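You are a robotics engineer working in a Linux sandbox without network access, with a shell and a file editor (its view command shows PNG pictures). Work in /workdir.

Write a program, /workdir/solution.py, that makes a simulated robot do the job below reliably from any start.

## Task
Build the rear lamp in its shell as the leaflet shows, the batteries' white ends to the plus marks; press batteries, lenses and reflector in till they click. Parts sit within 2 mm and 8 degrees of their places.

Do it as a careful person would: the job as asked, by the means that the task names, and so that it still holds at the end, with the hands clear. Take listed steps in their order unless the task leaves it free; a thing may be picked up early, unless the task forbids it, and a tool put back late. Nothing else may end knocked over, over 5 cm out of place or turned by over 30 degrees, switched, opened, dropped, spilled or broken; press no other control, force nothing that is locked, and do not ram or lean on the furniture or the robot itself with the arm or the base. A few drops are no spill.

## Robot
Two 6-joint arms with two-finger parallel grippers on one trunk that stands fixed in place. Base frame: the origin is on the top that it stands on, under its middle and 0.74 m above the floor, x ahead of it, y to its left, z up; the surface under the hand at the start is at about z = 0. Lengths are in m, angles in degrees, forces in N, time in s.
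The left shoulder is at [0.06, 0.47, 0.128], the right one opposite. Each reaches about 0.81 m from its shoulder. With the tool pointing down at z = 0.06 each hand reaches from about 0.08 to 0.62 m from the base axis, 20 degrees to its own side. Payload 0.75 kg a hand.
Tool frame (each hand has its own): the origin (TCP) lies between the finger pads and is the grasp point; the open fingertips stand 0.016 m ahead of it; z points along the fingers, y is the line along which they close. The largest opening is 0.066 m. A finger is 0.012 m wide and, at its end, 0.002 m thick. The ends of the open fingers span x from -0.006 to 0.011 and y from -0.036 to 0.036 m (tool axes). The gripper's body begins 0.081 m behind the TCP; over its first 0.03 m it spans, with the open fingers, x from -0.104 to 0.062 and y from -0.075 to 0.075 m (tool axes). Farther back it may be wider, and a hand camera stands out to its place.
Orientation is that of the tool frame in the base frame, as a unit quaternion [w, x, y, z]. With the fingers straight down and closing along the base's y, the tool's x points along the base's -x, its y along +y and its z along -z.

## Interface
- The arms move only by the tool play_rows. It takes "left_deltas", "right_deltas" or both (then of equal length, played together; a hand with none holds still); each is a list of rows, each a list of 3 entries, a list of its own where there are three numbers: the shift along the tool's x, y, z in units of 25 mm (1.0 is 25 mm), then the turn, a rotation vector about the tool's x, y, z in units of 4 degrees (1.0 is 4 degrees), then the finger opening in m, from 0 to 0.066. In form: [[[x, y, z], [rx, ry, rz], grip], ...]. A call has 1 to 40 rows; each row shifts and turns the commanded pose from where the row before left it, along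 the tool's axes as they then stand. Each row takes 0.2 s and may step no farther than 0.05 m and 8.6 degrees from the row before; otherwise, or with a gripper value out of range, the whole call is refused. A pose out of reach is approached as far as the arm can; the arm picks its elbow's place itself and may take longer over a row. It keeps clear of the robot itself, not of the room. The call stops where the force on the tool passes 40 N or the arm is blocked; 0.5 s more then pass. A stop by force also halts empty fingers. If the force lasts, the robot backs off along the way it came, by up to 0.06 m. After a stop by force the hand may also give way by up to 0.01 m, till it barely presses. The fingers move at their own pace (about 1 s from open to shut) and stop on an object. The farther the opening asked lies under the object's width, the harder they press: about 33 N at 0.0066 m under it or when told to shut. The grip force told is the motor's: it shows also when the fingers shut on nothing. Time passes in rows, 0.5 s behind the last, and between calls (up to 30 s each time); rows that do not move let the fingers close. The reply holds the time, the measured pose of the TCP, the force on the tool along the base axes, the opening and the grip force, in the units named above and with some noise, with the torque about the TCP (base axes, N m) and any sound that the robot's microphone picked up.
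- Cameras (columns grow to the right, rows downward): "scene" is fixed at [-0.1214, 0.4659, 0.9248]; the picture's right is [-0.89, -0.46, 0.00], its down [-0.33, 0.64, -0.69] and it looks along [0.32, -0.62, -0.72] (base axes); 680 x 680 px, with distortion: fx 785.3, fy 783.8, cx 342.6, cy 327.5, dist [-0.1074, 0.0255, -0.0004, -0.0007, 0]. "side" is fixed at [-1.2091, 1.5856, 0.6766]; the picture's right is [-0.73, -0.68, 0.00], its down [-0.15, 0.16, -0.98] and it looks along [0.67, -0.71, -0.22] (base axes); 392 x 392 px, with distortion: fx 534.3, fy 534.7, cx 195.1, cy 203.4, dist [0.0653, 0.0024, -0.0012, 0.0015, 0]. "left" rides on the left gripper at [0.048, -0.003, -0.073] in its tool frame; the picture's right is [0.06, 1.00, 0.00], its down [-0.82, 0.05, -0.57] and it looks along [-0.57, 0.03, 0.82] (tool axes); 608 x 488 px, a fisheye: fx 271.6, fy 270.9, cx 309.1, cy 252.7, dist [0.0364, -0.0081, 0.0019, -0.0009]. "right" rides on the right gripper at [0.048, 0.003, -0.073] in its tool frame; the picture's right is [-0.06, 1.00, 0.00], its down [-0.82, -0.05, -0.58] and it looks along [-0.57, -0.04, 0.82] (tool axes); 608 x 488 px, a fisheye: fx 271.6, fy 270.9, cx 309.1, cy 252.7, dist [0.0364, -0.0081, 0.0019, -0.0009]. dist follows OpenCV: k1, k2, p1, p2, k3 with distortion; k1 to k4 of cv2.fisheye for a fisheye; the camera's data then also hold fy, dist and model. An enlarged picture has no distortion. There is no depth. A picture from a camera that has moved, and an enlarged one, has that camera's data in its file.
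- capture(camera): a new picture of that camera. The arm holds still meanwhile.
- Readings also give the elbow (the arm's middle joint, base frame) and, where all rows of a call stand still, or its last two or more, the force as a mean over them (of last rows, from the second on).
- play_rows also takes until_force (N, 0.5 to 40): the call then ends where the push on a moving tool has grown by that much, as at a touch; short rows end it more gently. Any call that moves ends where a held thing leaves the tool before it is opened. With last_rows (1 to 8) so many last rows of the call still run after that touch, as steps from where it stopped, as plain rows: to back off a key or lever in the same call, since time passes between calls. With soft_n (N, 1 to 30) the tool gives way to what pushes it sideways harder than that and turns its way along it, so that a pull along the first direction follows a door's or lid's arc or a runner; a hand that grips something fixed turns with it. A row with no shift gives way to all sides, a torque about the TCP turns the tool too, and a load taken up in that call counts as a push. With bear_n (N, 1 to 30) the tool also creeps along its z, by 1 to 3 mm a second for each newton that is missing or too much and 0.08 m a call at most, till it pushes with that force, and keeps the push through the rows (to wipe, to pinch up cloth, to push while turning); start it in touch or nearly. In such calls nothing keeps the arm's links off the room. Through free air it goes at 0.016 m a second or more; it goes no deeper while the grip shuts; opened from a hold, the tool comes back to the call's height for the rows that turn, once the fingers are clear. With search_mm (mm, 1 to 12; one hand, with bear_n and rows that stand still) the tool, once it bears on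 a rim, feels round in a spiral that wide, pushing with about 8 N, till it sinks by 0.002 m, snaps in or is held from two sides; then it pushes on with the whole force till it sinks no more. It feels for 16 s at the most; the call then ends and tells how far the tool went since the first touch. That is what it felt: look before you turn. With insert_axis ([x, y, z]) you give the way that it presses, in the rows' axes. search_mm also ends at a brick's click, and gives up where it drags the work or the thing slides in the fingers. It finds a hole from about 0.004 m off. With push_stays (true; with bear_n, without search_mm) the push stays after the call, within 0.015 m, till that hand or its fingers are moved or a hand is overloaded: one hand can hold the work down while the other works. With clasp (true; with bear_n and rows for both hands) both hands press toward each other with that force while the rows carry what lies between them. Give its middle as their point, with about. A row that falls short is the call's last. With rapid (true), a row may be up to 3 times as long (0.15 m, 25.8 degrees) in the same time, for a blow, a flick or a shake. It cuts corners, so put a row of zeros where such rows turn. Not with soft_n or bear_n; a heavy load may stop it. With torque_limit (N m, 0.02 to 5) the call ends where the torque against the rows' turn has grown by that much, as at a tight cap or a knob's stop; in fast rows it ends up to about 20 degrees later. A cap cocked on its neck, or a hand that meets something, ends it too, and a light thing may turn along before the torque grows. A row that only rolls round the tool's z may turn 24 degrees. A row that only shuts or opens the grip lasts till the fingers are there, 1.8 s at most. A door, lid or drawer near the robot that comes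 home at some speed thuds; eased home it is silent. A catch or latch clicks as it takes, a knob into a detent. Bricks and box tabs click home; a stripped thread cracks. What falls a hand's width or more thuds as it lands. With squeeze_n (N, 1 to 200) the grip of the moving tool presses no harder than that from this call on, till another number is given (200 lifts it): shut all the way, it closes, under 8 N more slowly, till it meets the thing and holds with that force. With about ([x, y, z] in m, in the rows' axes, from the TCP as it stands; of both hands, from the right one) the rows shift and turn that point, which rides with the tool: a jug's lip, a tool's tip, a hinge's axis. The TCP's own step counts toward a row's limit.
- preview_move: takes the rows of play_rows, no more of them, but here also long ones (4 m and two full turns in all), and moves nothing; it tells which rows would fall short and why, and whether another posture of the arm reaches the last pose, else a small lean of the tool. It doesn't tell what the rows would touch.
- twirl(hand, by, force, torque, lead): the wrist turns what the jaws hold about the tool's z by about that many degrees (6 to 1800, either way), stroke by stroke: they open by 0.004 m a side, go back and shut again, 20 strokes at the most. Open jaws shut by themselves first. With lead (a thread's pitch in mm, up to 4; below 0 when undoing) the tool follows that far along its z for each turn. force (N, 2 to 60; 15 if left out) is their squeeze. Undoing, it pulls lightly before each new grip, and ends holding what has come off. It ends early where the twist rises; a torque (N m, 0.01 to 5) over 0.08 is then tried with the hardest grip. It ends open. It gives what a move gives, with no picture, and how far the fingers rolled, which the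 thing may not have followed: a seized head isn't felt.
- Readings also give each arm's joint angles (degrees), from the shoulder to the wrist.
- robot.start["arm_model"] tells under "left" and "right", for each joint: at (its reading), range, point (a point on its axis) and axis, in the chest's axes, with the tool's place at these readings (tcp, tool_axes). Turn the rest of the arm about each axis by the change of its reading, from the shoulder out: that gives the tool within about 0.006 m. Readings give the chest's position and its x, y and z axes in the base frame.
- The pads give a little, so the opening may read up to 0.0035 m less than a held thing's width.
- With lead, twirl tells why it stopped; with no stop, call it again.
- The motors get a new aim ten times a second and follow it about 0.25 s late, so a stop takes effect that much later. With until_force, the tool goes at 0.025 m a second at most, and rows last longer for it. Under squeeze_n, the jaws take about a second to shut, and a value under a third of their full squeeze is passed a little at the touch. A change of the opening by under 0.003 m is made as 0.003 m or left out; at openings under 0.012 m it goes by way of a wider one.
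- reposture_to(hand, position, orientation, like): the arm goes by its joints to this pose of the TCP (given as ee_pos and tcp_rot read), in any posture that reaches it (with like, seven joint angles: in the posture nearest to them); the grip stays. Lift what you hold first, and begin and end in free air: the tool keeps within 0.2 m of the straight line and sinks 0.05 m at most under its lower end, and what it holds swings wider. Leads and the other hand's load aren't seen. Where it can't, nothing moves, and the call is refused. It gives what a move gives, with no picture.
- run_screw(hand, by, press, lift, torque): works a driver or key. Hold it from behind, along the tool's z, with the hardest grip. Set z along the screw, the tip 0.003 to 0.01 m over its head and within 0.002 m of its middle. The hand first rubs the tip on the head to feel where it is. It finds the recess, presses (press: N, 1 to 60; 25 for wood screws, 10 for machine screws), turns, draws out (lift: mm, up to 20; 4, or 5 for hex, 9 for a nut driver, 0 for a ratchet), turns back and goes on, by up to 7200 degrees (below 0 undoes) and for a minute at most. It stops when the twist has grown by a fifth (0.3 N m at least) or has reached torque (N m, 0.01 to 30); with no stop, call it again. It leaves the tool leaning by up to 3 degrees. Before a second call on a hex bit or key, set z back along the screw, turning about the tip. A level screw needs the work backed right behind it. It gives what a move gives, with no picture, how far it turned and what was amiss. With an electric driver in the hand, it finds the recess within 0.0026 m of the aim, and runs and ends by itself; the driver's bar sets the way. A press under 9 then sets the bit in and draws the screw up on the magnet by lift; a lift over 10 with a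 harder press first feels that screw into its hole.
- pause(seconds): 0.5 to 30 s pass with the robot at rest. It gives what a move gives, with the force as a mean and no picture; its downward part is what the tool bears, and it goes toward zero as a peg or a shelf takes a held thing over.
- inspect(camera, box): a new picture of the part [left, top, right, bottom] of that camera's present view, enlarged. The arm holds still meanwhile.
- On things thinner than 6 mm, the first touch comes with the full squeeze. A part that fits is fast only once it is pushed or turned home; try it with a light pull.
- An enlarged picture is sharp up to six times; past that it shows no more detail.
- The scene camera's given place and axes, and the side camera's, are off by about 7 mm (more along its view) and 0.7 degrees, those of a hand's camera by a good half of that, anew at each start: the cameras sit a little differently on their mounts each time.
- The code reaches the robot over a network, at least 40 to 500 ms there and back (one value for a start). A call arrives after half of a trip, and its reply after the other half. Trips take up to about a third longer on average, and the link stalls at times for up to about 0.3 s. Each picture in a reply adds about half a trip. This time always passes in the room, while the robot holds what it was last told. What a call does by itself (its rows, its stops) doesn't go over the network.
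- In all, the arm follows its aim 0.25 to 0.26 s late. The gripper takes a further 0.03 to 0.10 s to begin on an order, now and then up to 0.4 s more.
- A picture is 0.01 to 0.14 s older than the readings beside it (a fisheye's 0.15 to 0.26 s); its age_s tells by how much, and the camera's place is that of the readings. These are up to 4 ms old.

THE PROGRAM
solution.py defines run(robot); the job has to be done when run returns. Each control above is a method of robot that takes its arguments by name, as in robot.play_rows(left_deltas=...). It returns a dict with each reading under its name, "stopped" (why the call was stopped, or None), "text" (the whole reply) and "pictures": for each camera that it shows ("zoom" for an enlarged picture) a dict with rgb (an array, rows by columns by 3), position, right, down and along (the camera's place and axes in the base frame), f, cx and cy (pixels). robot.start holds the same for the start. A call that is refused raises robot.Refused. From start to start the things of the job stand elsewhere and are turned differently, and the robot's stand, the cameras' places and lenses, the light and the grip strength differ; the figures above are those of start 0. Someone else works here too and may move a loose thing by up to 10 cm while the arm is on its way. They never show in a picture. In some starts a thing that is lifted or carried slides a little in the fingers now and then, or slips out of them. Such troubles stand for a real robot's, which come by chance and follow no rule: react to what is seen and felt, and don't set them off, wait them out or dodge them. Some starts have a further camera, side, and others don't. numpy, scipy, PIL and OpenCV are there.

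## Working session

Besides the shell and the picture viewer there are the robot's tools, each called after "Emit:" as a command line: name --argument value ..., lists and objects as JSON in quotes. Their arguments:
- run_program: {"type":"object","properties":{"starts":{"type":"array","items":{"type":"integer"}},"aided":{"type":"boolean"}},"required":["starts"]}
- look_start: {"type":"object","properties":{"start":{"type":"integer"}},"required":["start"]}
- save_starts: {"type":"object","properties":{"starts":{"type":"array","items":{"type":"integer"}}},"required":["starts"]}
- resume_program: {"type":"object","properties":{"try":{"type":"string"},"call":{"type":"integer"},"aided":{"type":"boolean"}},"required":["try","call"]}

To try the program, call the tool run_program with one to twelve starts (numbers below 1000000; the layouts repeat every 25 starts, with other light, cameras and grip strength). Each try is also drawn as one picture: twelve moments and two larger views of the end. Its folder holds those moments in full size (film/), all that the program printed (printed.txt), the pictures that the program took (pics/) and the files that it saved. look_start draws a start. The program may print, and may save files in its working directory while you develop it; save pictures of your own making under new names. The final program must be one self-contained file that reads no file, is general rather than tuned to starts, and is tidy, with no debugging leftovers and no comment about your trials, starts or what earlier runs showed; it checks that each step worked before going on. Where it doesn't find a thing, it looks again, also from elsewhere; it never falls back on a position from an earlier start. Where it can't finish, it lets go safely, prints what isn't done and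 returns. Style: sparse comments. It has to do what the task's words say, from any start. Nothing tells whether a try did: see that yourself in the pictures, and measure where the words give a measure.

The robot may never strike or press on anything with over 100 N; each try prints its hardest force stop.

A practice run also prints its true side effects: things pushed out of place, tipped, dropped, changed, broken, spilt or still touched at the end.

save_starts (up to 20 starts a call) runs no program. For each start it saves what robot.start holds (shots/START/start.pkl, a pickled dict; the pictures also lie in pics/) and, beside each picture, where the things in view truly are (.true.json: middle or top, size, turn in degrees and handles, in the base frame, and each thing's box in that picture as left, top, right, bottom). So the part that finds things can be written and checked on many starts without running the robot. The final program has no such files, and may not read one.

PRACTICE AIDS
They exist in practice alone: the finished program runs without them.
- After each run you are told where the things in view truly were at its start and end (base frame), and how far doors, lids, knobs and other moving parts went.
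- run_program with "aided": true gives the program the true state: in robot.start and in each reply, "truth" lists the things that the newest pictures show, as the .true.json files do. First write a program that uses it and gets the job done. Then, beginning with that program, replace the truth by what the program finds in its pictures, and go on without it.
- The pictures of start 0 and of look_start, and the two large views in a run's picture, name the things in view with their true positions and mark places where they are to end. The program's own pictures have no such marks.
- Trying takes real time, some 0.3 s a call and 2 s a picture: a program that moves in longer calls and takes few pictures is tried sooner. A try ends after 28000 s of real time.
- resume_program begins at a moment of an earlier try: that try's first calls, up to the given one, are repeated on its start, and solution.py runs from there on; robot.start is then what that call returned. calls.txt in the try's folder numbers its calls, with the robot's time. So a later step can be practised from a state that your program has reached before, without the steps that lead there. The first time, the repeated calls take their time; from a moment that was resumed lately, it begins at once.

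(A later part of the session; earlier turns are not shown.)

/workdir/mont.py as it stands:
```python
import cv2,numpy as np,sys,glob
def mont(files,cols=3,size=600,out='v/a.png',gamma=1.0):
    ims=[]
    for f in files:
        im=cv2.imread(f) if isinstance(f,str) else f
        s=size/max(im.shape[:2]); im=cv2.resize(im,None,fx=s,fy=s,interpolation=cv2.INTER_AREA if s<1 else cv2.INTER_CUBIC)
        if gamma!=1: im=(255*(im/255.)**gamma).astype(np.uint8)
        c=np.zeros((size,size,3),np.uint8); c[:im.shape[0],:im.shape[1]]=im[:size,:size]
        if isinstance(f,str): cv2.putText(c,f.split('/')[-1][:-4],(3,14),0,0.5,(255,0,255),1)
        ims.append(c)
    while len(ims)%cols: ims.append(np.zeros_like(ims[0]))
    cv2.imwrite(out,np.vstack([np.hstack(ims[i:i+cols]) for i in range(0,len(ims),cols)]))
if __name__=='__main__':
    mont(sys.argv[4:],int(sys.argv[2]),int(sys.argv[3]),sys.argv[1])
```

```bash
cd /workdir; python3 lg.py 035 | sed 's/ pv!//g; s/ pv//g; s/mirror //g; s/circuit //g; s/lamp //g' | cut -c1-2200
```

```text
== 035_start35
........ ? |  19 board c0.14 t0. o.79 w10.9.. e0.1. ? |  28 cup c0.35 t9. o.83 w13.7.. e0.1.. ? |  39 cup c0.05 t0. o.67 w13.7.. e0.2.. ? |  50 button c0.00 t0. o.81 w10.1.. e0.0.. ? |  61 battery c0.65 t12 o.59 w9.10.. e0.2 snap. ? |  71 battery c0.59 t12 o.64 w9.10.. e0.2 snap..... ? |  88 lens c0.02 t0. o.72 w23.1.. e0.7 snap. ? |  97 reflector c0.05 t1. o.71 w23.1.. e0.3. snap. ? ? | 108 side lens cinf t90 restage 0.09 5.10 o.73 w38.4 ? ? | 113 side lens c5.12 t44 o.67 w38.4.. e0.4. snap. ? ? | 126 side lens cinf t89 restage 0.00 5.06 o.77 w38.4 ? ? | 131 side lens c5.08 t44 o.69 w38.4.. e0.6. snap. END 1024.90.
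   shell [0.6  0.66 0.78] fitted [0.62 0.68 0.73] held [0.57 0.59 0.74] fingers ['0.93'] low 271
== 035_start36
........ ? |  19 board c2.19 t19 o.78 w10.8.. e0.3. ? |  28 cup c0.01 t0. o.69 w14.5.. e0.0.. ? |  39 cup c0.03 t0. o.80 w14.5.. e0.1.. ? |  50 button c0.00 t0. o.74 w10.1.. e0.0.. ? |  61 battery c2.86 t7. o.55 w9.20.. e2.4. snap. ? |  73 battery c0.02 t1. o.69 w9.20.. snap..... ? |  96 lens c0.20 t1. o.62 w23.0.. e0.9 snap. ? | 105 reflector c0.08 t2. o.63 w23.0.. e0.4. snap. ? ? | 116 side lens c12.15 t49 restage 0.01 5.01 o.75 w38.2 ? | 120 side lens c5.05 t44 o.77 w38.2.. e0.6. snap. ? ? | 133 side lens c4.99 t44 o.80 w38.2.. e0.5. snap. END 970.60.
   shell [0.59 0.62 0.76] fitted [0.68 0.69 0.74] held [0.57 0.64 0.73] fingers ['0.92'] low 264
== 035_start37
........ ? |  19 board c0.16 t1. o.80 w10.7.. e0.6. ? |  28 cup c0.01 t0. o.76 w13.7.. e0.1.. ? |  39 cup c0.01 t0. o.80 w14.1.. e0.2.. ? |  50 button c0.00 t0. o.80 w10.0.. e0.0.. ? |  61 battery c1.22 t17 o.56 w8.90.. snap. ? |  70 battery c0.42 t7. o.67 w9.20.. e0.2 snap..... ? |  87 lens c2.13 t9. o.61 w22.9.. e0.1. snap. ? |  97 reflector c0.90 t5. o.66 w22.9.. e0.6. snap. ? ? | 108 side lens c5.24 t44 o.73 w38.1.. e0.5. snap. ? ? | 121 side lens c4.73 t43 o.74 w38.1... e0.6. snap. END 943.40.
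   shell [0.54 0.65 0.76] fitted [0.63 0.69 0.73] held [0.56 0.6  0.7 ] fingers ['0.93'] low 230
== 035_start38
........ ? |  19 board c0.71 t5. o.78 w10.8.. e0.5. ? |  28 cup c0.08 t0. o.76 w14.4.. e0.1.. ? |  39 cup c0.08 t5. o.85 w14.2... e0.0.. ? |  52 button c0.00 t0. o.79 w10.3.. e0.2.. ? |  63 battery c0.09 t0. o.64 w9.20.. e0.2 snap. ? |  73 battery c3.27 t11 o.60 w9.20.. e0.3 snap..... ? |  90 lens c0.15 t0. o.73 w23.0.. e0.9 snap. ? |  99 reflector c0.04 t1. o.75 w23.0.. e1.5. snap. ? ? | 110 side lens cinf t89 restage 0.19 5.05 o.79 w38.2 ? | 114 side lens c5.01 t44 o.78 w38.2.. e0.4. snap. ? ? | 127 side lens c6.06 t45 restage 0.02 4.94 o.76 w38.2 ? ? | 132 side lens c5.07 t45 o.76 w38.2.. e0.4. snap. END 1067.40.
   shell [0.57 0.64 0.75] fitted [0.62 0.67 0.71] held [0.6  0.67 0.75] fingers ['0.94'] low 223
```

```bash
cd /workdir; ./final.sh; cp solution.py old/final1.py; cp -r src old/src_final1; grep -n "open(\|pickle\|import" solution.py | head -20
```

```text
once: ['__post_init__', 'run']
lines 1704 longest 130 over130 0
6:import re
7:from contextlib import suppress
8:from dataclasses import dataclass
9:from itertools import chain, product
11:import cv2
12:import numpy as np
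13:from scipy import ndimage
14:from scipy.optimize import least_squares
15:from scipy.spatial import ConvexHull
16:from scipy.spatial.transform import Rotation
776:    def open(self, opening):
1450:        arm.open(0)
1476:        arm.open(self.grasp.width + kind.gap)
1528:                arm.open(arm.width + 4)
```

Emit:
run_program --starts '[15,16,17,18,19,20,21,22,23,24]'

```text
start 15: the program ran to its end; ended at 1229 s after 603 calls; force stops 0; side effects: none; picture: runs/036_start15/film.png
truly, at the start (base frame, m): circuit board middle [0.25, -0.26, 0.01], turned 108.0 degrees; mirror cup middle [0.273, -0.01, 0.009], turned -109.0 degrees; mirror cup middle [0.237, -0.007, 0.009], turned -169.0 degrees; lamp button middle [0.147, -0.284, 0.006], turned -151.0 degrees; battery middle [0.218, -0.355, 0.014], turned -90.0 degrees; side lens middle [0.421, -0.2, 0.007], turned -13.0 degrees; battery middle [0.263, -0.365, 0.014], turned -97.0 degrees; side lens middle [0.267, -0.114, 0.007], turned -178.0 degrees; lamp lens middle [0.455, -0.049, 0.015], turned 97.0 degrees; reflector middle [0.355, -0.356, 0.015], turned -156.0 degrees; new jockey wheel middle [0.238, 0.355, 0.015], turned -90.0 degrees; cage plate middle [0.44, 0.222, 0.014], turned -90.0 degrees; new jockey wheel middle [0.238, 0.27, 0.015], turned -90.0 degrees; leaflet middle [0.629, 0.25, 0.133], turned -90.0 degrees; thumb nut middle [0.277, 0.188, 0.013], turned -90.0 degrees; lamp shell middle [0.33, -0.21, 0.012], turned -90.0 degrees
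truly, at the end (base frame, m): circuit board middle [0.344, -0.209, 0.018], turned -90.0 degrees; mirror cup middle [0.344, -0.187, 0.019], turned 57.0 degrees; mirror cup middle [0.344, -0.231, 0.019], turned 175.0 degrees; lamp button middle [0.344, -0.209, 0.027], turned 89.0 degrees; battery middle [0.317, -0.234, 0.016], turned -90.0 degrees; side lens middle [0.33, -0.148, 0.018], turned 90.0 degrees; battery middle [0.317, -0.185, 0.017], turned -90.0 degrees; side lens middle [0.33, -0.271, 0.018], turned -90.0 degrees; lamp lens middle [0.344, -0.21, 0.018], turned 90.0 degrees; reflector middle [0.317, -0.21, 0.018], turned -90.0 degrees; lamp shell middle [0.33, -0.21, 0.012], turned -90.0 degrees; new jockey wheel middle [0.238, 0.355, 0.015], turned -90.0 degrees; cage plate middle [0.44, 0.222, 0.014], turned -90.0 degrees; new jockey wheel middle [0.238, 0.27, 0.015], turned -90.0 degrees; leaflet middle [0.629, 0.25, 0.133], turned -90.0 degrees; leaflet middle [0.614, -0.292, 0.133], turned -88.0 degrees
The rear lamp is built.

start 16: the program ran to its end; ended at 851 s after 531 calls; force stops 0; side effects: none; picture: runs/036_start16/film.png
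truly, at the start (base frame, m): circuit board middle [0.069, -0.196, 0.006], turned -139.0 degrees; mirror cup middle [0.431, -0.029, 0.009], turned 103.0 degrees; mirror cup middle [0.258, -0.224, 0.009], turned 92.0 degrees; lamp button middle [0.322, -0.109, 0.01], turned -97.0 degrees; battery middle [0.297, -0.353, 0.009], turned -102.0 degrees; side lens middle [0.387, -0.097, 0.007], turned -44.0 degrees; battery middle [0.262, -0.355, 0.014], turned -90.0 degrees; side lens middle [0.358, -0.334, 0.007], turned 47.0 degrees; lamp lens middle [0.133, -0.047, 0.011], turned 3.0 degrees; reflector middle [0.388, -0.423, 0.014], turned -126.0 degrees; new jockey wheel middle [0.238, 0.355, 0.015], turned -90.0 degrees; lamp shell middle [0.33, -0.21, 0.012], turned -90.0 degrees; cage plate middle [0.44, 0.222, 0.014], turned -90.0 degrees; new jockey wheel middle [0.238, 0.27, 0.015], turned -90.0 degrees; leaflet middle [0.629, 0.25, 0.133], turned -90.0 degrees; leaflet middle [0.628, -0.237, 0.133], turned -91.0 degrees
truly, at the end (base frame, m): mirror cup middle [0.344, -0.188, 0.019], turned 124.0 degrees; lamp button middle [0.344, -0.21, 0.027], turned 158.0 degrees; battery middle [0.317, -0.234, 0.016], turned -90.0 degrees; side lens middle [0.33, -0.148, 0.018], turned 90.0 degrees; side lens middle [0.33, -0.271, 0.018], turned -90.0 degrees; lamp lens middle [0.344, -0.21, 0.018], turned 90.0 degrees; reflector middle [0.317, -0.21, 0.018], turned 90.0 degrees; lamp shell middle [0.33, -0.21, 0.012], turned -90.0 degrees; new jockey wheel middle [0.238, 0.355, 0.015], turned -90.0 degrees; cage plate middle [0.44, 0.222, 0.014], turned -90.0 degrees; new jockey wheel middle [0.238, 0.27, 0.015], turned -90.0 degrees; leaflet middle [0.628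, -0.237, 0.133], turned -91.0 degrees; leaflet middle [0.629, 0.25, 0.133], turned -90.0 degrees; thumb nut middle [0.277, 0.188, 0.013], turned -90.0 degrees; sixteen-tooth cog middle [0.168, 0.71, 0.021], turned -90.0 degrees; thumb nut middle [0.222, 0.188, 0.013], turned -90.0 degrees
The rear lamp is built.

start 17: the program ran to its end; ended at 1020 s after 603 calls; force stops 0; side effects: none; picture: runs/036_start17/film.png
truly, at the start (base frame, m): circuit board middle [0.181, -0.144, 0.006], turned -90.0 degrees; mirror cup middle [0.339, -0.079, 0.009], turned 162.0 degrees; mirror cup middle [0.506, -0.063, 0.005], turned -89.0 degrees; lamp button middle [0.289, -0.442, 0.006], turned -38.0 degrees; battery middle [0.236, -0.237, 0.009], turned -105.0 degrees; side lens middle [0.185, -0.352, 0.006], turned 180.0 degrees; battery middle [0.364, -0.359, 0.009], turned -91.0 degrees; side lens middle [0.416, -0.18, 0.007], turned 138.0 degrees; lamp lens middle [0.407, -0.325, 0.015], turned 100.0 degrees; reflector middle [0.097, -0.205, 0.011], turned 126.0 degrees; lamp shell middle [0.33, -0.21, 0.012], turned -90.0 degrees; new jockey wheel middle [0.238, 0.355, 0.015], turned -90.0 degrees; cage plate middle [0.44, 0.222, 0.014], turned -90.0 degrees; new jockey wheel middle [0.238, 0.27, 0.015], turned -90.0 degrees; leaflet middle [0.629, 0.25, 0.133], turned -90.0 degrees; leaflet middle [0.632, -0.204, 0.133], turned -91.0 degrees
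truly, at the end (base frame, m): circuit board middle [0.344, -0.21, 0.018], turned -90.0 degrees; mirror cup middle [0.345, -0.187, 0.019], turned -63.0 degrees; mirror cup middle [0.344, -0.232, 0.019], turned 17.0 degrees; lamp button middle [0.345, -0.21, 0.027], turned -113.0 degrees; battery middle [0.317, -0.185, 0.016], turned -90.0 degrees; side lens middle [0.33, -0.148, 0.018], turned 90.0 degrees; battery middle [0.317, -0.234, 0.016], turned -90.0 degrees; side lens middle [0.33, -0.271, 0.018], turned -90.0 degrees; lamp lens middle [0.344, -0.21, 0.018], turned 90.0 degrees; reflector middle [0.317, -0.21, 0.018], turned -90.0 degrees; lamp shell middle [0.33, -0.21, 0.012], turned -90.0 degrees; new jockey wheel middle [0.238, 0.355, 0.015], turned -90.0 degrees; cage plate middle [0.44, 0.222, 0.014], turned -90.0 degrees; new jockey wheel middle [0.238, 0.27, 0.015], turned -90.0 degrees; leaflet middle [0.629, 0.25, 0.133], turned -90.0 degrees; leaflet middle [0.632, -0.204, 0.133], turned -91.0 degrees
The rear lamp is built.

start 18: the program ran to its end; ended at 1336 s after 792 calls; force stops 0; side effects: none; picture: runs/036_start18/film.png
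truly, at the start (base frame, m): circuit board middle [0.139, -0.1, 0.006], turned 89.0 degrees; mirror cup middle [0.258, -0.171, 0.009], turned -149.0 degrees; mirror cup middle [0.317, -0.051, 0.009], turned 143.0 degrees; lamp button middle [0.402, -0.449, 0.006], turned 168.0 degrees; battery middle [0.235, -0.373, 0.009], turned -91.0 degrees; side lens middle [0.102, -0.296, 0.003], turned 164.0 degrees; battery middle [0.337, -0.347, 0.009], turned -104.0 degrees; side lens middle [0.259, -0.292, 0.007], turned 77.0 degrees; lamp lens middle [0.436, -0.044, 0.015], turned 77.0 degrees; reflector middle [0.458, -0.338, 0.015], turned -81.0 degrees; lamp shell middle [0.33, -0.21, 0.012], turned -90.0 degrees; new jockey wheel middle [0.238, 0.355, 0.015], turned -90.0 degrees; leaflet middle [0.599, -0.299, 0.133], turned -91.0 degrees; cage plate middle [0.44, 0.222, 0.014], turned -90.0 degrees; new jockey wheel middle [0.238, 0.27, 0.015], turned -90.0 degrees; leaflet middle [0.629, 0.25, 0.133], turned -90.0 degrees
truly, at the end (base frame, m): circuit board middle [0.344, -0.209, 0.018], turned -90.0 degrees; mirror cup middle [0.345, -0.187, 0.019], turned -22.0 degrees; lamp button middle [0.344, -0.209, 0.027], turned 152.0 degrees; side lens middle [0.331, -0.271, 0.018], turned -90.0 degrees; battery middle [0.317, -0.234, 0.016], turned -90.0 degrees; side lens middle [0.331, -0.148, 0.018], turned 90.0 degrees; lamp lens middle [0.344, -0.209, 0.018], turned -90.0 degrees; reflector middle [0.317, -0.209, 0.018], turned -90.0 degrees; lamp shell middle [0.331, -0.209, 0.012], turned -90.0 degrees; leaflet middle [0.599, -0.299, 0.133], turned -91.0 degrees; new jockey wheel middle [0.238, 0.355, 0.015], turned -90.0 degrees; cage plate middle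 [0.44, 0.222, 0.014], turned -90.0 degrees; new jockey wheel middle [0.238, 0.27, 0.015], turned -90.0 degrees; leaflet middle [0.629, 0.25, 0.133], turned -90.0 degrees; thumb nut middle [0.277, 0.188, 0.013], turned -90.0 degrees; sixteen-tooth cog middle [0.168, 0.71, 0.021], turned -90.0 degrees
Trying again: something is in the way of the fingers.
The rear lamp is built.

start 19: the program ran to its end; ended at 1371 s after 821 calls; force stops 0; side effects: none; picture: runs/036_start19/film.png
truly, at the start (base frame, m): circuit board middle [0.277, -0.034, 0.015], turned -30.0 degrees; mirror cup middle [0.122, -0.072, 0.005], turned 94.0 degrees; mirror cup middle [0.297, -0.321, 0.009], turned -87.0 degrees; lamp button middle [0.409, -0.377, 0.01], turned -91.0 degrees; battery middle [0.218, -0.335, 0.014], turned -90.0 degrees; side lens middle [0.082, -0.232, 0.003], turned -77.0 degrees; battery middle [0.317, -0.37, 0.009], turned -105.0 degrees; side lens middle [0.406, -0.116, 0.007], turned 135.0 degrees; lamp lens middle [0.112, -0.164, 0.011], turned -167.0 degrees; reflector middle [0.114, -0.32, 0.011], turned 133.0 degrees; scrap tray middle [0.295, 0.082, 0.011], turned -90.0 degrees; thumb nut middle [0.277, 0.188, 0.013], turned -90.0 degrees; worn jockey wheel middle [0.47, 0.053, 0.003], turned -90.0 degrees; thumb nut middle [0.222, 0.188, 0.013], turned -90.0 degrees; lamp shell middle [0.33, -0.21, 0.012], turned -90.0 degrees; worn jockey wheel middle [0.47, 0.115, 0.003], turned -90.0 degrees
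truly, at the end (base frame, m): circuit board middle [0.344, -0.21, 0.018], turned -90.0 degrees; mirror cup middle [0.344, -0.188, 0.019], turned 49.0 degrees; mirror cup middle [0.345, -0.232, 0.019], turned -25.0 degrees; lamp button middle [0.344, -0.21, 0.027], turned 134.0 degrees; battery middle [0.317, -0.185, 0.016], turned -89.0 degrees; side lens middle [0.33, -0.148, 0.018], turned 90.0 degrees; battery middle [0.317, -0.234, 0.016], turned -90.0 degrees; side lens middle [0.33, -0.271, 0.018], turned -90.0 degrees; lamp lens middle [0.344, -0.21, 0.018], turned -90.0 degrees; reflector middle [0.317, -0.21, 0.018], turned -90.0 degrees; new jockey wheel middle [0.238, 0.355, 0.015], turned -90.0 degrees; lamp shell middle [0.33, -0.21, 0.012], turned -90.0 degrees; new jockey wheel middle [0.238, 0.27, 0.015], turned -90.0 degrees; thumb nut middle [0.277, 0.188, 0.013], turned -90.0 degrees; thumb nut middle [0.222, 0.188, 0.013], turned -90.0 degrees; leaflet middle [0.595, -0.307, 0.133], turned -94.0 degrees
Trying again: the mirror cup has gone.
Trying again: the battery does not go in.
The rear lamp is built.

start 20: the program ran to its end; ended at 681 s after 424 calls; force stops 0; side effects: none; picture: runs/036_start20/film.png
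truly, at the start (base frame, m): circuit board middle [0.169, -0.211, 0.006], turned -83.0 degrees; mirror cup middle [0.252, -0.276, 0.009], turned 45.0 degrees; mirror cup middle [0.406, -0.25, 0.009], turned -71.0 degrees; lamp button middle [0.264, -0.074, 0.01], turned -161.0 degrees; battery middle [0.218, -0.355, 0.014], turned -90.0 degrees; side lens middle [0.407, -0.187, 0.007], turned -48.0 degrees; battery middle [0.332, -0.348, 0.009], turned -67.0 degrees; side lens middle [0.437, -0.405, 0.007], turned -78.0 degrees; lamp lens middle [0.421, -0.085, 0.015], turned -68.0 degrees; reflector middle [0.296, -0.427, 0.014], turned -21.0 degrees; new jockey wheel middle [0.238, 0.355, 0.015], turned -90.0 degrees; cage plate middle [0.44, 0.222, 0.014], turned -90.0 degrees; new jockey wheel middle [0.238, 0.27, 0.015], turned -90.0 degrees; leaflet middle [0.629, 0.25, 0.133], turned -90.0 degrees; thumb nut middle [0.277, 0.188, 0.013], turned -90.0 degrees; sixteen-tooth cog middle [0.168, 0.71, 0.021], turned -90.0 degrees
truly, at the end (base frame, m): circuit board middle [0.221, -0.217, 0.018], turned -180.0 degrees; mirror cup middle [0.199, -0.217, 0.019], turned -152.0 degrees; mirror cup middle [0.243, -0.217, 0.019], turned 73.0 degrees; lamp button middle [0.221, -0.218, 0.027], turned 104.0 degrees; battery middle [0.245, -0.19, 0.015], turned -179.0 degrees; side lens middle [0.407, -0.187, 0.007], turned -48.0 degrees; battery middle [0.196, -0.19, 0.016], turned -180.0 degrees; side lens middle [0.437, -0.405, 0.007], turned -78.0 degrees; lamp lens middle [0.421, -0.085, 0.015], turned -68.0 degrees; reflector middle [0.296, -0.427, 0.014], turned -21.0 degrees; lamp shell middle [0.22, -0.204, 0.012], turned -180.0 degrees; new jockey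 wheel middle [0.238, 0.355, 0.015], turned -90.0 degrees; cage plate middle [0.44, 0.222, 0.014], turned -90.0 degrees; new jockey wheel middle [0.238, 0.27, 0.015], turned -90.0 degrees; leaflet middle [0.629, 0.25, 0.133], turned -90.0 degrees; leaflet middle [0.613, -0.231, 0.133], turned -87.0 degrees
Trying again: the shell is not to be seen.
Trying again: the shell is not to be seen.
Trying again: the shell is not to be seen.
Trying again: the shell is not to be seen.
Trying again: the shell is not to be seen.
Trying again: the shell is not to be seen.
Trying again: the shell is not to be seen.
Trying again: the shell is not to be seen.
Trying again: the shell is not to be seen.
Trying again: the shell is not to be seen.
Stopped: the circuit board cannot be fitted. Not fitted: circuit board, mirror cup, mirror cup, button, battery, lamp lens, reflector, side lens, side lens.

start 21: the program ran to its end; ended at 893 s after 529 calls; force stops 0; side effects: none; picture: runs/036_start21/film.png
truly, at the start (base frame, m): circuit board middle [0.189, -0.139, 0.016], turned -113.0 degrees; mirror cup middle [0.224, -0.272, 0.009], turned -11.0 degrees; mirror cup middle [0.109, -0.123, 0.005], turned 161.0 degrees; lamp button middle [0.356, -0.254, 0.01], turned -9.0 degrees; battery middle [0.18, -0.285, 0.009], turned -111.0 degrees; side lens middle [0.363, -0.217, 0.007], turned -92.0 degrees; battery middle [0.263, -0.397, 0.009], turned -71.0 degrees; side lens middle [0.37, -0.151, 0.007], turned 130.0 degrees; lamp lens middle [0.359, -0.071, 0.015], turned 26.0 degrees; reflector middle [0.339, -0.454, 0.015], turned 55.0 degrees; lamp shell middle [0.28, -0.26, 0.012], turned -90.0 degrees; leaflet middle [0.544, -0.281, 0.133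], turned -90.0 degrees; new jockey wheel middle [0.188, 0.305, 0.015], turned -90.0 degrees; leaflet middle [0.579, 0.2, 0.133], turned -90.0 degrees; cage plate middle [0.39, 0.172, 0.014], turned -90.0 degrees; new jockey wheel middle [0.188, 0.22, 0.015], turned -90.0 degrees
truly, at the end (base frame, m): circuit board middle [0.294, -0.259, 0.018], turned -90.0 degrees; mirror cup middle [0.294, -0.281, 0.019], turned 70.0 degrees; lamp button middle [0.295, -0.259, 0.027], turned -24.0 degrees; battery middle [0.267, -0.284, 0.017], turned -90.0 degrees; side lens middle [0.281, -0.198, 0.018], turned 90.0 degrees; side lens middle [0.281, -0.321, 0.018], turned -90.0 degrees; lamp lens middle [0.294, -0.259, 0.018], turned 90.0 degrees; reflector middle [0.267, -0.259, 0.018], turned 90.0 degrees; lamp shell middle [0.281, -0.259, 0.012], turned -90.0 degrees; leaflet middle [0.544, -0.281, 0.133], turned -90.0 degrees; new jockey wheel middle [0.188, 0.305, 0.015], turned -90.0 degrees; leaflet middle [0.579, 0.2, 0.133], turned -90.0 degrees; cage plate middle [0.39, 0.172, 0.014], turned -90.0 degrees; new jockey wheel middle [0.188, 0.22, 0.015], turned -90.0 degrees; sixteen-tooth cog middle [0.118, 0.66, 0.021], turned -90.0 degrees; leaflet middle [0.348, 0.85, 0.133], turned -90.0 degrees
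The rear lamp is built.

start 22: the program ran to its end; ended at 1154 s after 583 calls; force stops 0; side effects: none; picture: runs/036_start22/film.png
truly, at the start (base frame, m): circuit board middle [0.322, -0.08, 0.016], turned -55.0 degrees; mirror cup middle [0.224, -0.194, 0.009], turned 73.0 degrees; mirror cup middle [0.402, 0.042, 0.005], turned -32.0 degrees; lamp button middle [0.423, 0.01, 0.006], turned 92.0 degrees; battery middle [0.237, -0.291, 0.009], turned -82.0 degrees; side lens middle [0.406, -0.242, 0.007], turned 14.0 degrees; battery middle [0.38, -0.349, 0.009], turned -86.0 degrees; side lens middle [0.436, -0.184, 0.007], turned -115.0 degrees; lamp lens middle [0.413, -0.084, 0.015], turned 80.0 degrees; reflector middle [0.113, -0.29, 0.011], turned 142.0 degrees; scrap tray middle [0.295, 0.082, 0.011], turned -90.0 degrees; thumb nut middle [0.277, 0.188, 0.013], turned -90.0 degrees; lamp shell middle [0.33, -0.21, 0.012], turned -90.0 degrees; worn jockey wheel middle [0.47, 0.053, 0.003], turned -90.0 degrees; thumb nut middle [0.222, 0.188, 0.013], turned -90.0 degrees; worn jockey wheel middle [0.47, 0.115, 0.003], turned -90.0 degrees
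truly, at the end (base frame, m): circuit board middle [0.344, -0.21, 0.018], turned -90.0 degrees; mirror cup middle [0.344, -0.188, 0.019], turned -137.0 degrees; mirror cup middle [0.344, -0.232, 0.019], turned 43.0 degrees; lamp button middle [0.344, -0.21, 0.027], turned -178.0 degrees; battery middle [0.317, -0.185, 0.016], turned -90.0 degrees; side lens middle [0.331, -0.148, 0.018], turned 90.0 degrees; battery middle [0.317, -0.234, 0.016], turned -90.0 degrees; side lens middle [0.33, -0.271, 0.018], turned -90.0 degrees; lamp lens middle [0.344, -0.21, 0.018], turned 90.0 degrees; reflector middle [0.317, -0.21, 0.018], turned -90.0 degrees; new jockey wheel middle [0.238, 0.355, 0.015], turned -90.0 degrees; lamp shell middle [0.33, -0.21, 0.012], turned -90.0 degrees; new jockey wheel middle [0.238, 0.27, 0.015], turned -90.0 degrees; thumb nut middle [0.277, 0.188, 0.013], turned -90.0 degrees; thumb nut middle [0.222, 0.188, 0.013], turned -90.0 degrees; leaflet middle [0.598, -0.242, 0.133], turned -93.0 degrees
The rear lamp is built.

start 23: the program ran to its end; ended at 1027 s after 590 calls; force stops 0; side effects: none; picture: runs/036_start23/film.png
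truly, at the start (base frame, m): circuit board middle [0.184, -0.086, 0.01], turned -9.0 degrees; mirror cup middle [0.355, 0.006, 0.005], turned 34.0 degrees; mirror cup middle [0.093, -0.072, 0.005], turned -43.0 degrees; lamp button middle [0.305, -0.313, 0.01], turned 103.0 degrees; battery middle [0.245, -0.268, 0.009], turned -87.0 degrees; side lens middle [0.422, -0.119, 0.007], turned -80.0 degrees; battery middle [0.262, -0.355, 0.014], turned -90.0 degrees; side lens middle [0.43, -0.041, 0.007], turned 122.0 degrees; lamp lens middle [0.421, -0.255, 0.015], turned 85.0 degrees; reflector middle [0.339, -0.421, 0.015], turned 103.0 degrees; lamp shell middle [0.33, -0.21, 0.012], turned -90.0 degrees; new jockey wheel middle [0.238, 0.355, 0.015], turned -90.0 degrees; cage plate middle [0.44, 0.222, 0.014], turned -90.0 degrees; new jockey wheel middle [0.238, 0.27, 0.015], turned -90.0 degrees; leaflet middle [0.629, 0.25, 0.133], turned -90.0 degrees; leaflet middle [0.604, -0.239, 0.133], turned -86.0 degrees
truly, at the end (base frame, m): circuit board middle [0.344, -0.21, 0.018], turned -90.0 degrees; mirror cup middle [0.344, -0.232, 0.019], turned 17.0 degrees; mirror cup middle [0.344, -0.188, 0.019], turned 137.0 degrees; lamp button middle [0.344, -0.21, 0.027], turned -106.0 degrees; battery middle [0.317, -0.234, 0.016], turned -90.0 degrees; side lens middle [0.33, -0.271, 0.018], turned -90.0 degrees; battery middle [0.317, -0.185, 0.016], turned -90.0 degrees; side lens middle [0.33, -0.148, 0.018], turned 90.0 degrees; lamp lens middle [0.344, -0.21, 0.018], turned 90.0 degrees; reflector middle [0.317, -0.21, 0.018], turned -90.0 degrees; lamp shell middle [0.33, -0.21, 0.012], turned -90.0 degrees; new jockey wheel middle [0.238, 0.355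, 0.015], turned -90.0 degrees; leaflet middle [0.604, -0.239, 0.133], turned -86.0 degrees; cage plate middle [0.44, 0.222, 0.014], turned -90.0 degrees; new jockey wheel middle [0.238, 0.27, 0.015], turned -90.0 degrees; leaflet middle [0.629, 0.25, 0.133], turned -90.0 degrees
The rear lamp is built.

start 24: the program ran to its end; ended at 824 s after 511 calls; force stops 0; side effects: none; picture: runs/036_start24/film.png
truly, at the start (base frame, m): circuit board middle [0.207, -0.04, 0.016], turned -79.0 degrees; mirror cup middle [0.316, -0.423, 0.005], turned -172.0 degrees; mirror cup middle [0.407, -0.322, 0.009], turned 80.0 degrees; lamp button middle [0.274, -0.171, 0.01], turned -75.0 degrees; battery middle [0.341, -0.349, 0.009], turned -117.0 degrees; side lens middle [0.143, -0.106, 0.003], turned 126.0 degrees; battery middle [0.292, -0.362, 0.009], turned -98.0 degrees; side lens middle [0.125, -0.217, 0.003], turned -126.0 degrees; lamp lens middle [0.233, -0.271, 0.015], turned 146.0 degrees; reflector middle [0.424, -0.219, 0.015], turned 127.0 degrees; new jockey wheel middle [0.238, 0.355, 0.015], turned -90.0 degrees; cage plate middle [0.44, 0.222, 0.014], turned -90.0 degrees; new jockey wheel middle [0.238, 0.27, 0.015], turned -90.0 degrees; leaflet middle [0.629, 0.25, 0.133], turned -90.0 degrees; lamp shell middle [0.33, -0.21, 0.012], turned -90.0 degrees; thumb nut middle [0.277, 0.188, 0.013], turned -90.0 degrees
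truly, at the end (base frame, m): circuit board middle [0.344, -0.21, 0.018], turned -90.0 degrees; mirror cup middle [0.344, -0.232, 0.019], turned 108.0 degrees; mirror cup middle [0.345, -0.188, 0.019], turned -174.0 degrees; lamp button middle [0.345, -0.21, 0.027], turned -91.0 degrees; battery middle [0.317, -0.234, 0.016], turned -90.0 degrees; side lens middle [0.331, -0.148, 0.018], turned 90.0 degrees; battery middle [0.317, -0.185, 0.016], turned -90.0 degrees; side lens middle [0.331, -0.271, 0.018], turned -90.0 degrees; lamp lens middle [0.344, -0.209, 0.018], turned -90.0 degrees; reflector middle [0.317, -0.209, 0.018], turned 90.0 degrees; lamp shell middle [0.331, -0.209, 0.012], turned -90.0 degrees; new jockey wheel middle [0.238, 0.355, 0.015], turned -90.0 degrees; cage plate middle [0.44, 0.222, 0.014], turned -90.0 degrees; new jockey wheel middle [0.238, 0.27, 0.015], turned -90.0 degrees; leaflet middle [0.629, 0.25, 0.133], turned -90.0 degrees; leaflet middle [0.61, -0.288, 0.133], turned -85.0 degrees
The rear lamp is built.
```

View /workdir/runs/036_start20/film.png

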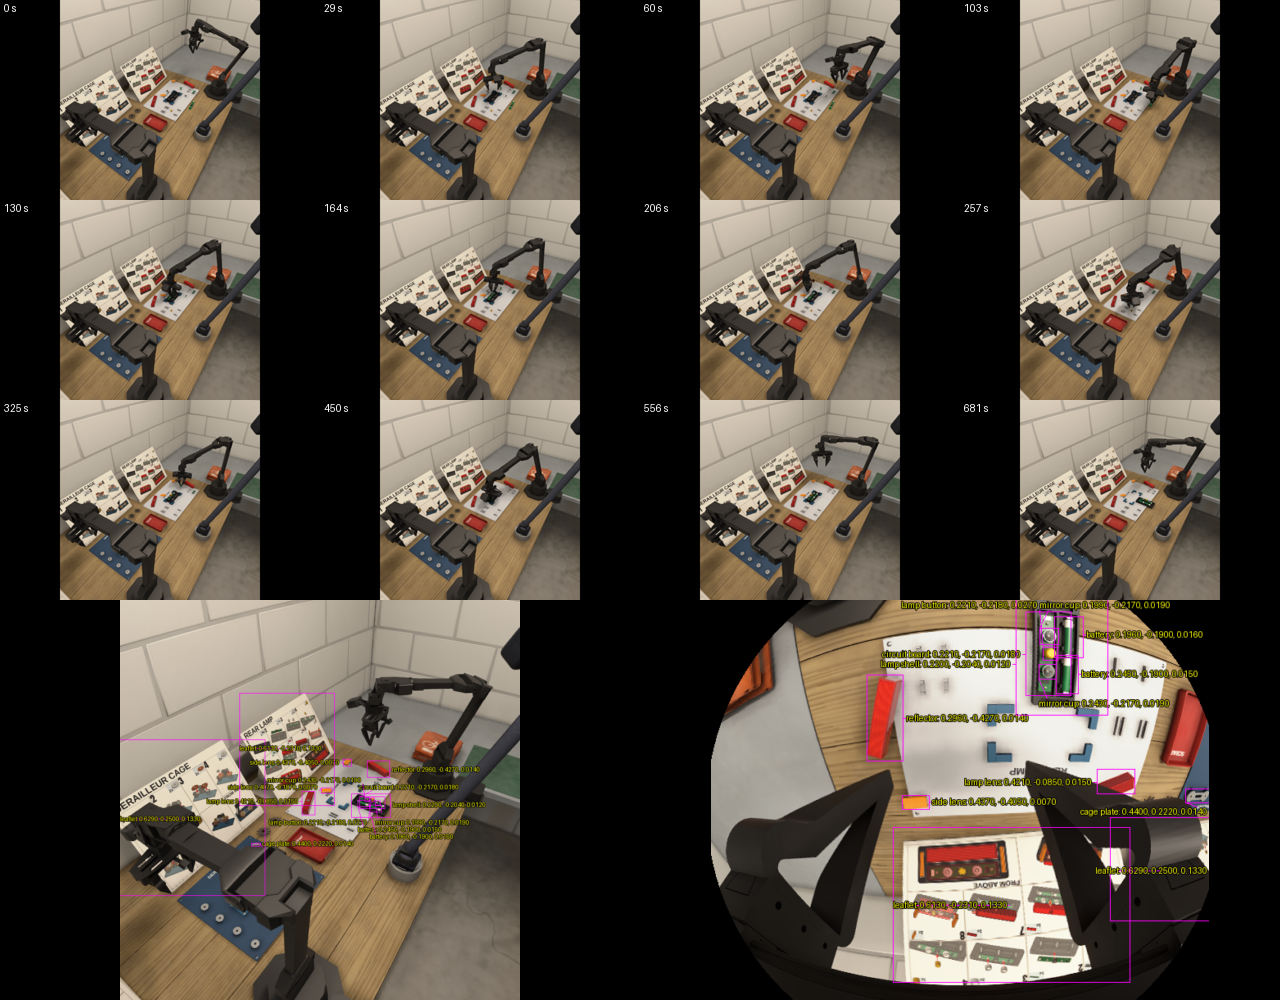

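```bash
cd /workdir; ls runs/036_start20/pics/*zoom.png | wc -l; f=$(ls runs/036_start20/pics/*zoom.png); python3 mont.py v/a.png 4 400 $(echo "$f" | head -4) $(echo "$f" | tail -32 | head -12) $(echo "$f" | tail -4)
```

```text
108
```

View /workdir/v/a.png

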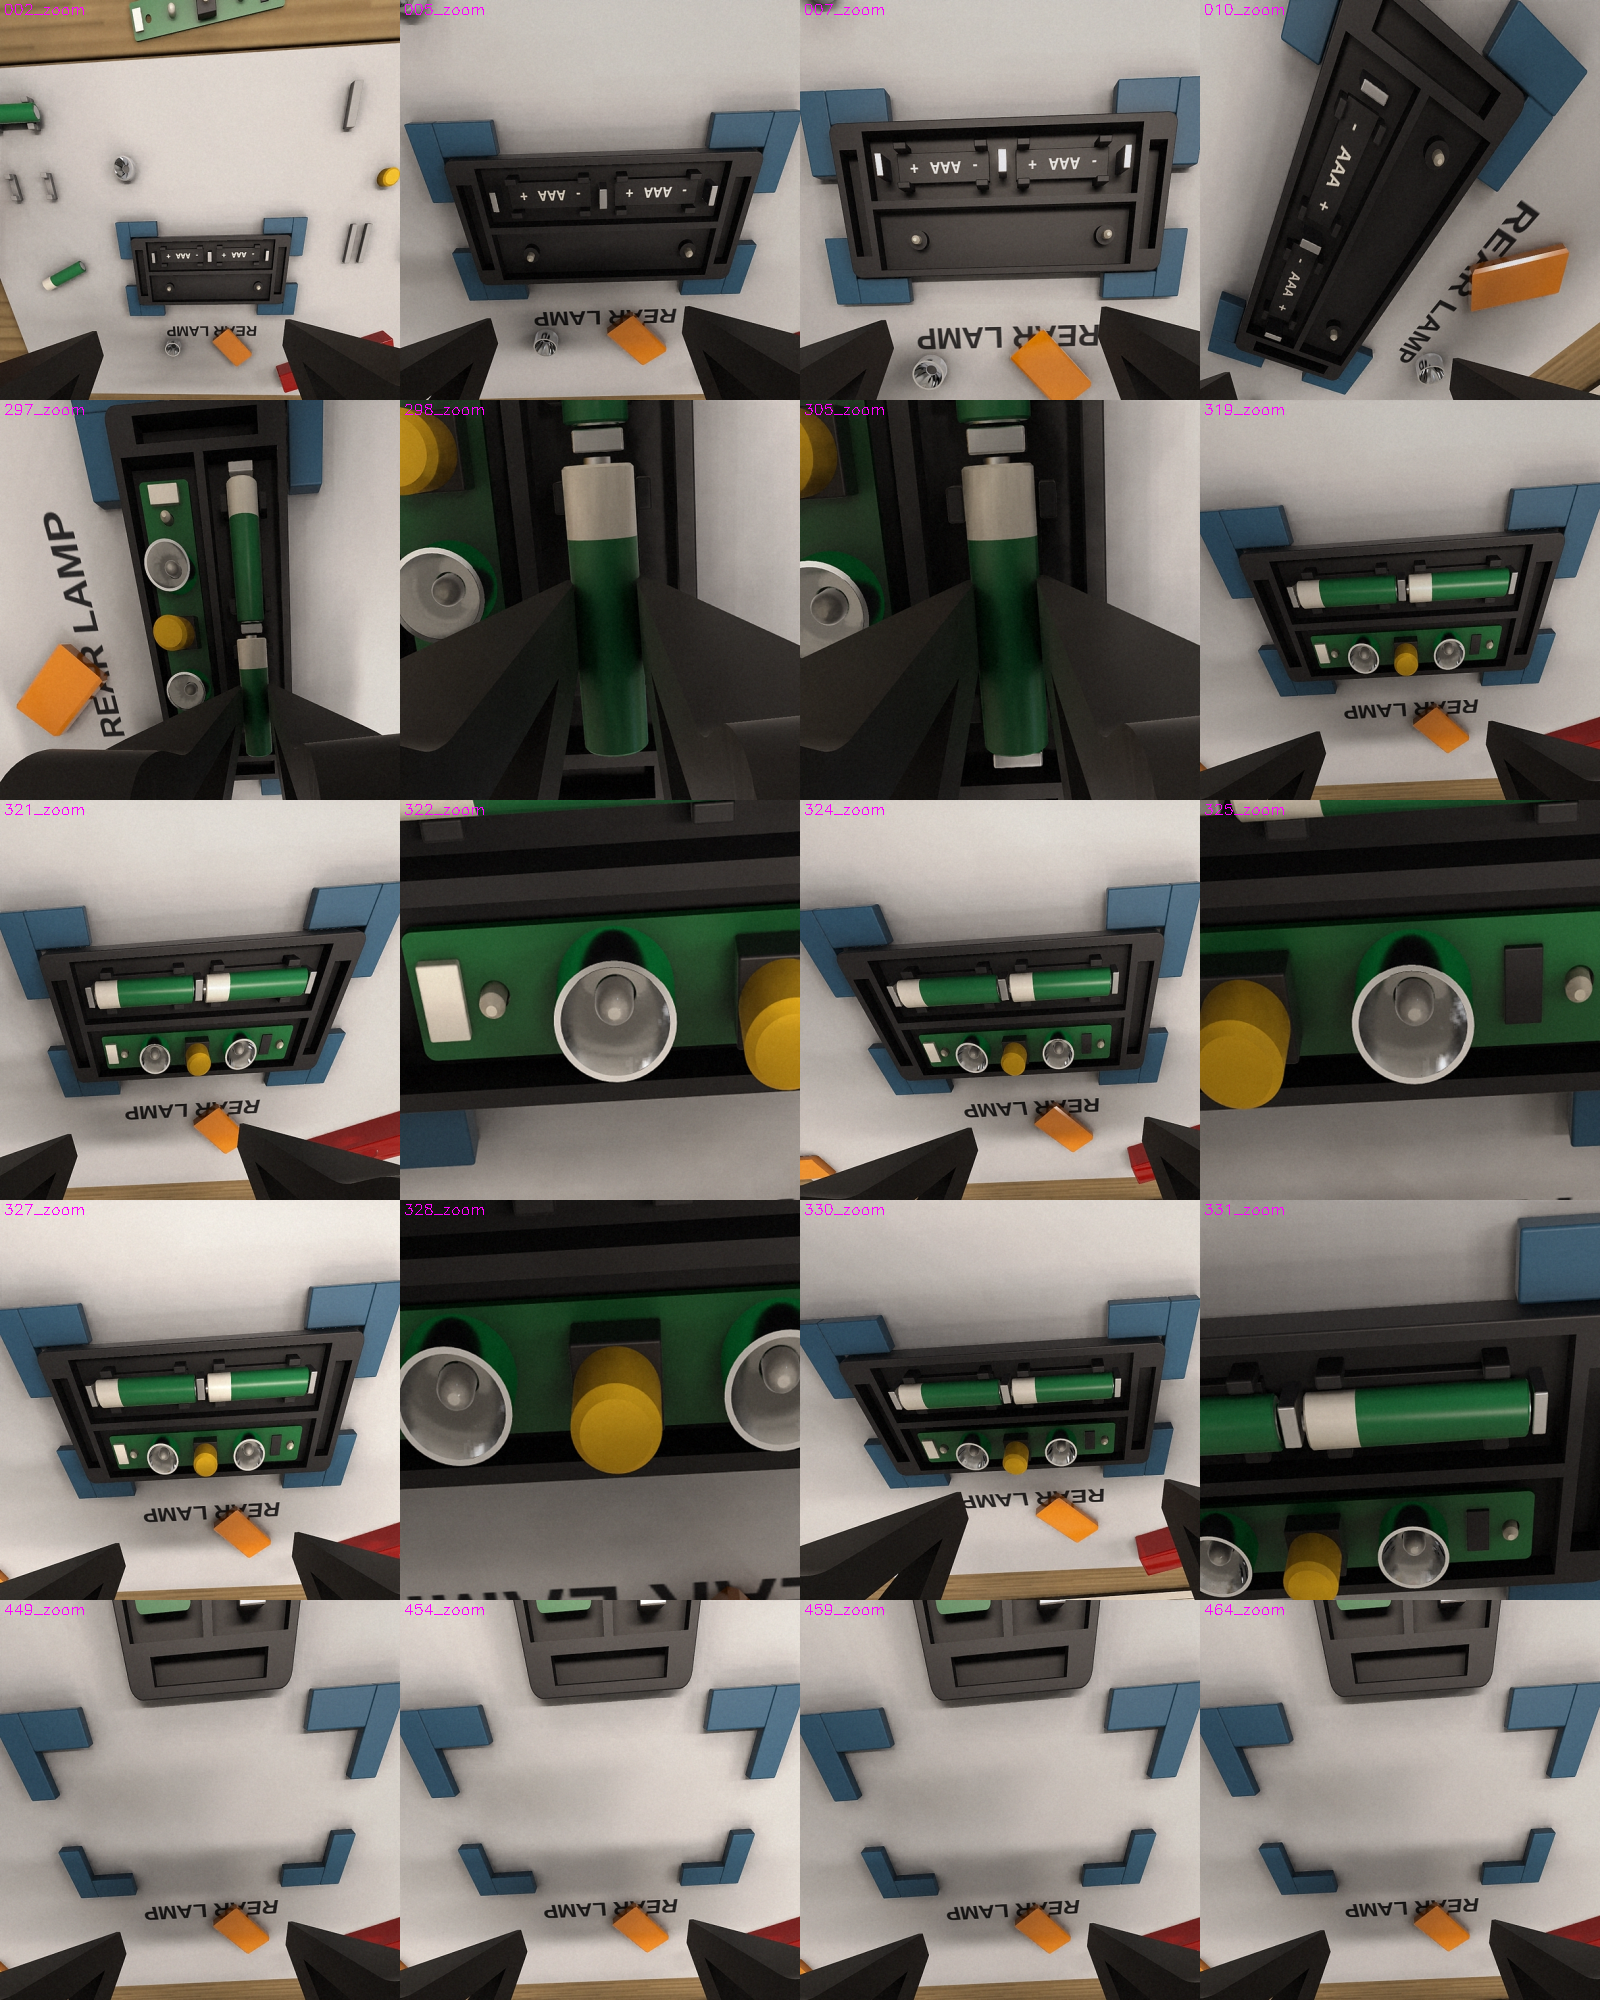

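```bash
cd /workdir; f=$(ls runs/036_start20/pics/*zoom.png); python3 mont.py v/a.png 4 400 $(echo "$f" | tail -21 | head -12); head -c 600 runs/036_start20/calls.txt; echo; sed -n '270,385p' runs/036_start20/calls.txt | cut -c1-110
```

```text
1 3.3 s play_rows
2 3.4 s inspect
3 6.6 s play_rows
4 6.8 s inspect
5 9.1 s play_rows
6 9.2 s inspect
7 12.9 s play_rows
8 13.1 s inspect
9 16.0 s play_rows
10 16.1 s inspect
11 22.3 s play_rows
12 22.4 s inspect
13 25.8 s play_rows
14 25.9 s inspect
15 29.0 s play_rows
16 29.2 s inspect
17 32.5 s play_rows
18 32.6 s inspect
19 40.1 s play_rows
20 40.2 s inspect
21 42.7 s play_rows
22 42.8 s inspect
23 48.0 s play_rows
24 48.2 s inspect
25 53.9 s play_rows
26 54.1 s inspect
27 60.0 s play_rows
28 60.1 s inspect
29 64.7 s play_rows
30 64.9 s inspect
31 69.6 s play_rows
32 69.8 s inspect
33 74.5
270 446.1 s play_rows
271 448.0 s play_rows
272 449.9 s play_rows
273 451.7 s play_rows
274 453.4 s play_rows
275 454.6 s play_rows
276 456.7 s play_rows
277 458.4 s play_rows
278 462.7 s play_rows
279 462.9 s inspect
280 464.5 s play_rows
281 464.6 s inspect
282 465.0 s inspect
283 466.6 s play_rows
284 466.8 s inspect
285 467.1 s inspect
286 468.8 s play_rows
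287 468.9 s inspect
288 469.3 s inspect
289 470.9 s play_rows
290 471.0 s inspect
291 471.4 s inspect
292 473.4 s play_rows
293 475.4 s play_rows
294 477.5 s play_rows
295 479.4 s play_rows
296 481.2 s play_rows
297 483.1 s play_rows
298 484.9 s play_rows
299 486.8 s play_rows
300 488.6 s play_rows
301 490.5 s play_rows
302 492.4 s play_rows
303 494.6 s play_rows
304 496.9 s play_rows
305 499.0 s play_rows
306 501.0 s play_rows
307 502.9 s play_rows
308 504.8 s play_rows
309 506.6 s play_rows
310 508.4 s play_rows
311 510.3 s play_rows
312 511.9 s play_rows
313 514.0 s play_rows
314 515.9 s play_rows
315 516.1 s inspect
316 516.4 s inspect
317 518.4 s play_rows
318 520.3 s play_rows
319 522.1 s play_rows
320 524.0 s play_rows
321 525.8 s play_rows
322 527.7 s play_rows
323 529.5 s play_rows
324 531.4 s play_rows
325 533.2 s play_rows
326 535.1 s play_rows
327 537.0 s play_rows
328 538.9 s play_rows
329 540.7 s play_rows
330 542.6 s play_rows
331 544.4 s play_rows
332 546.1 s play_rows
333 548.1 s play_rows
334 550.0 s play_rows
335 550.2 s inspect
336 550.5 s inspect
337 550.8 s preview_move
338 553.6 s play_rows
339 553.7 s inspect
340 556.3 s play_rows
341 556.5 s inspect
342 559.9 s play_rows
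343 560.0 s inspect
344 564.4 s preview_move
345 570.5 s play_rows
346 570.6 s inspect
347 572.6 s play_rows
348 574.2 s play_rows
349 576.1 s play_rows
350 577.6 s play_rows
351 579.0 s play_rows
352 581.1 s play_rows
353 581.2 s inspect
354 585.8 s play_rows
355 586.0 s inspect
356 587.9 s play_rows
357 589.8 s play_rows
358 591.6 s play_rows
359 593.5 s play_rows
360 595.4 s play_rows
361 596.8 s play_rows
362 598.7 s play_rows
363 600.3 s play_rows
364 602.2 s play_rows
365 603.6 s play_rows
366 605.5 s play_rows
367 607.1 s play_rows
368 608.7 s play_rows
369 610.7 s play_rows
370 612.6 s play_rows
371 615.0 s play_rows
372 615.1 s inspect
373 617.1 s play_rows
374 618.4 s play_rows
375 619.6 s play_rows
376 621.0 s play_rows
377 621.1 s inspect
378 623.2 s play_rows
379 624.5 s play_rows
380 625.7 s play_rows
381 627.1 s play_rows
382 627.2 s inspect
383 629.2 s play_rows
384 630.5 s play_rows
385 631.7 s play_rows
```

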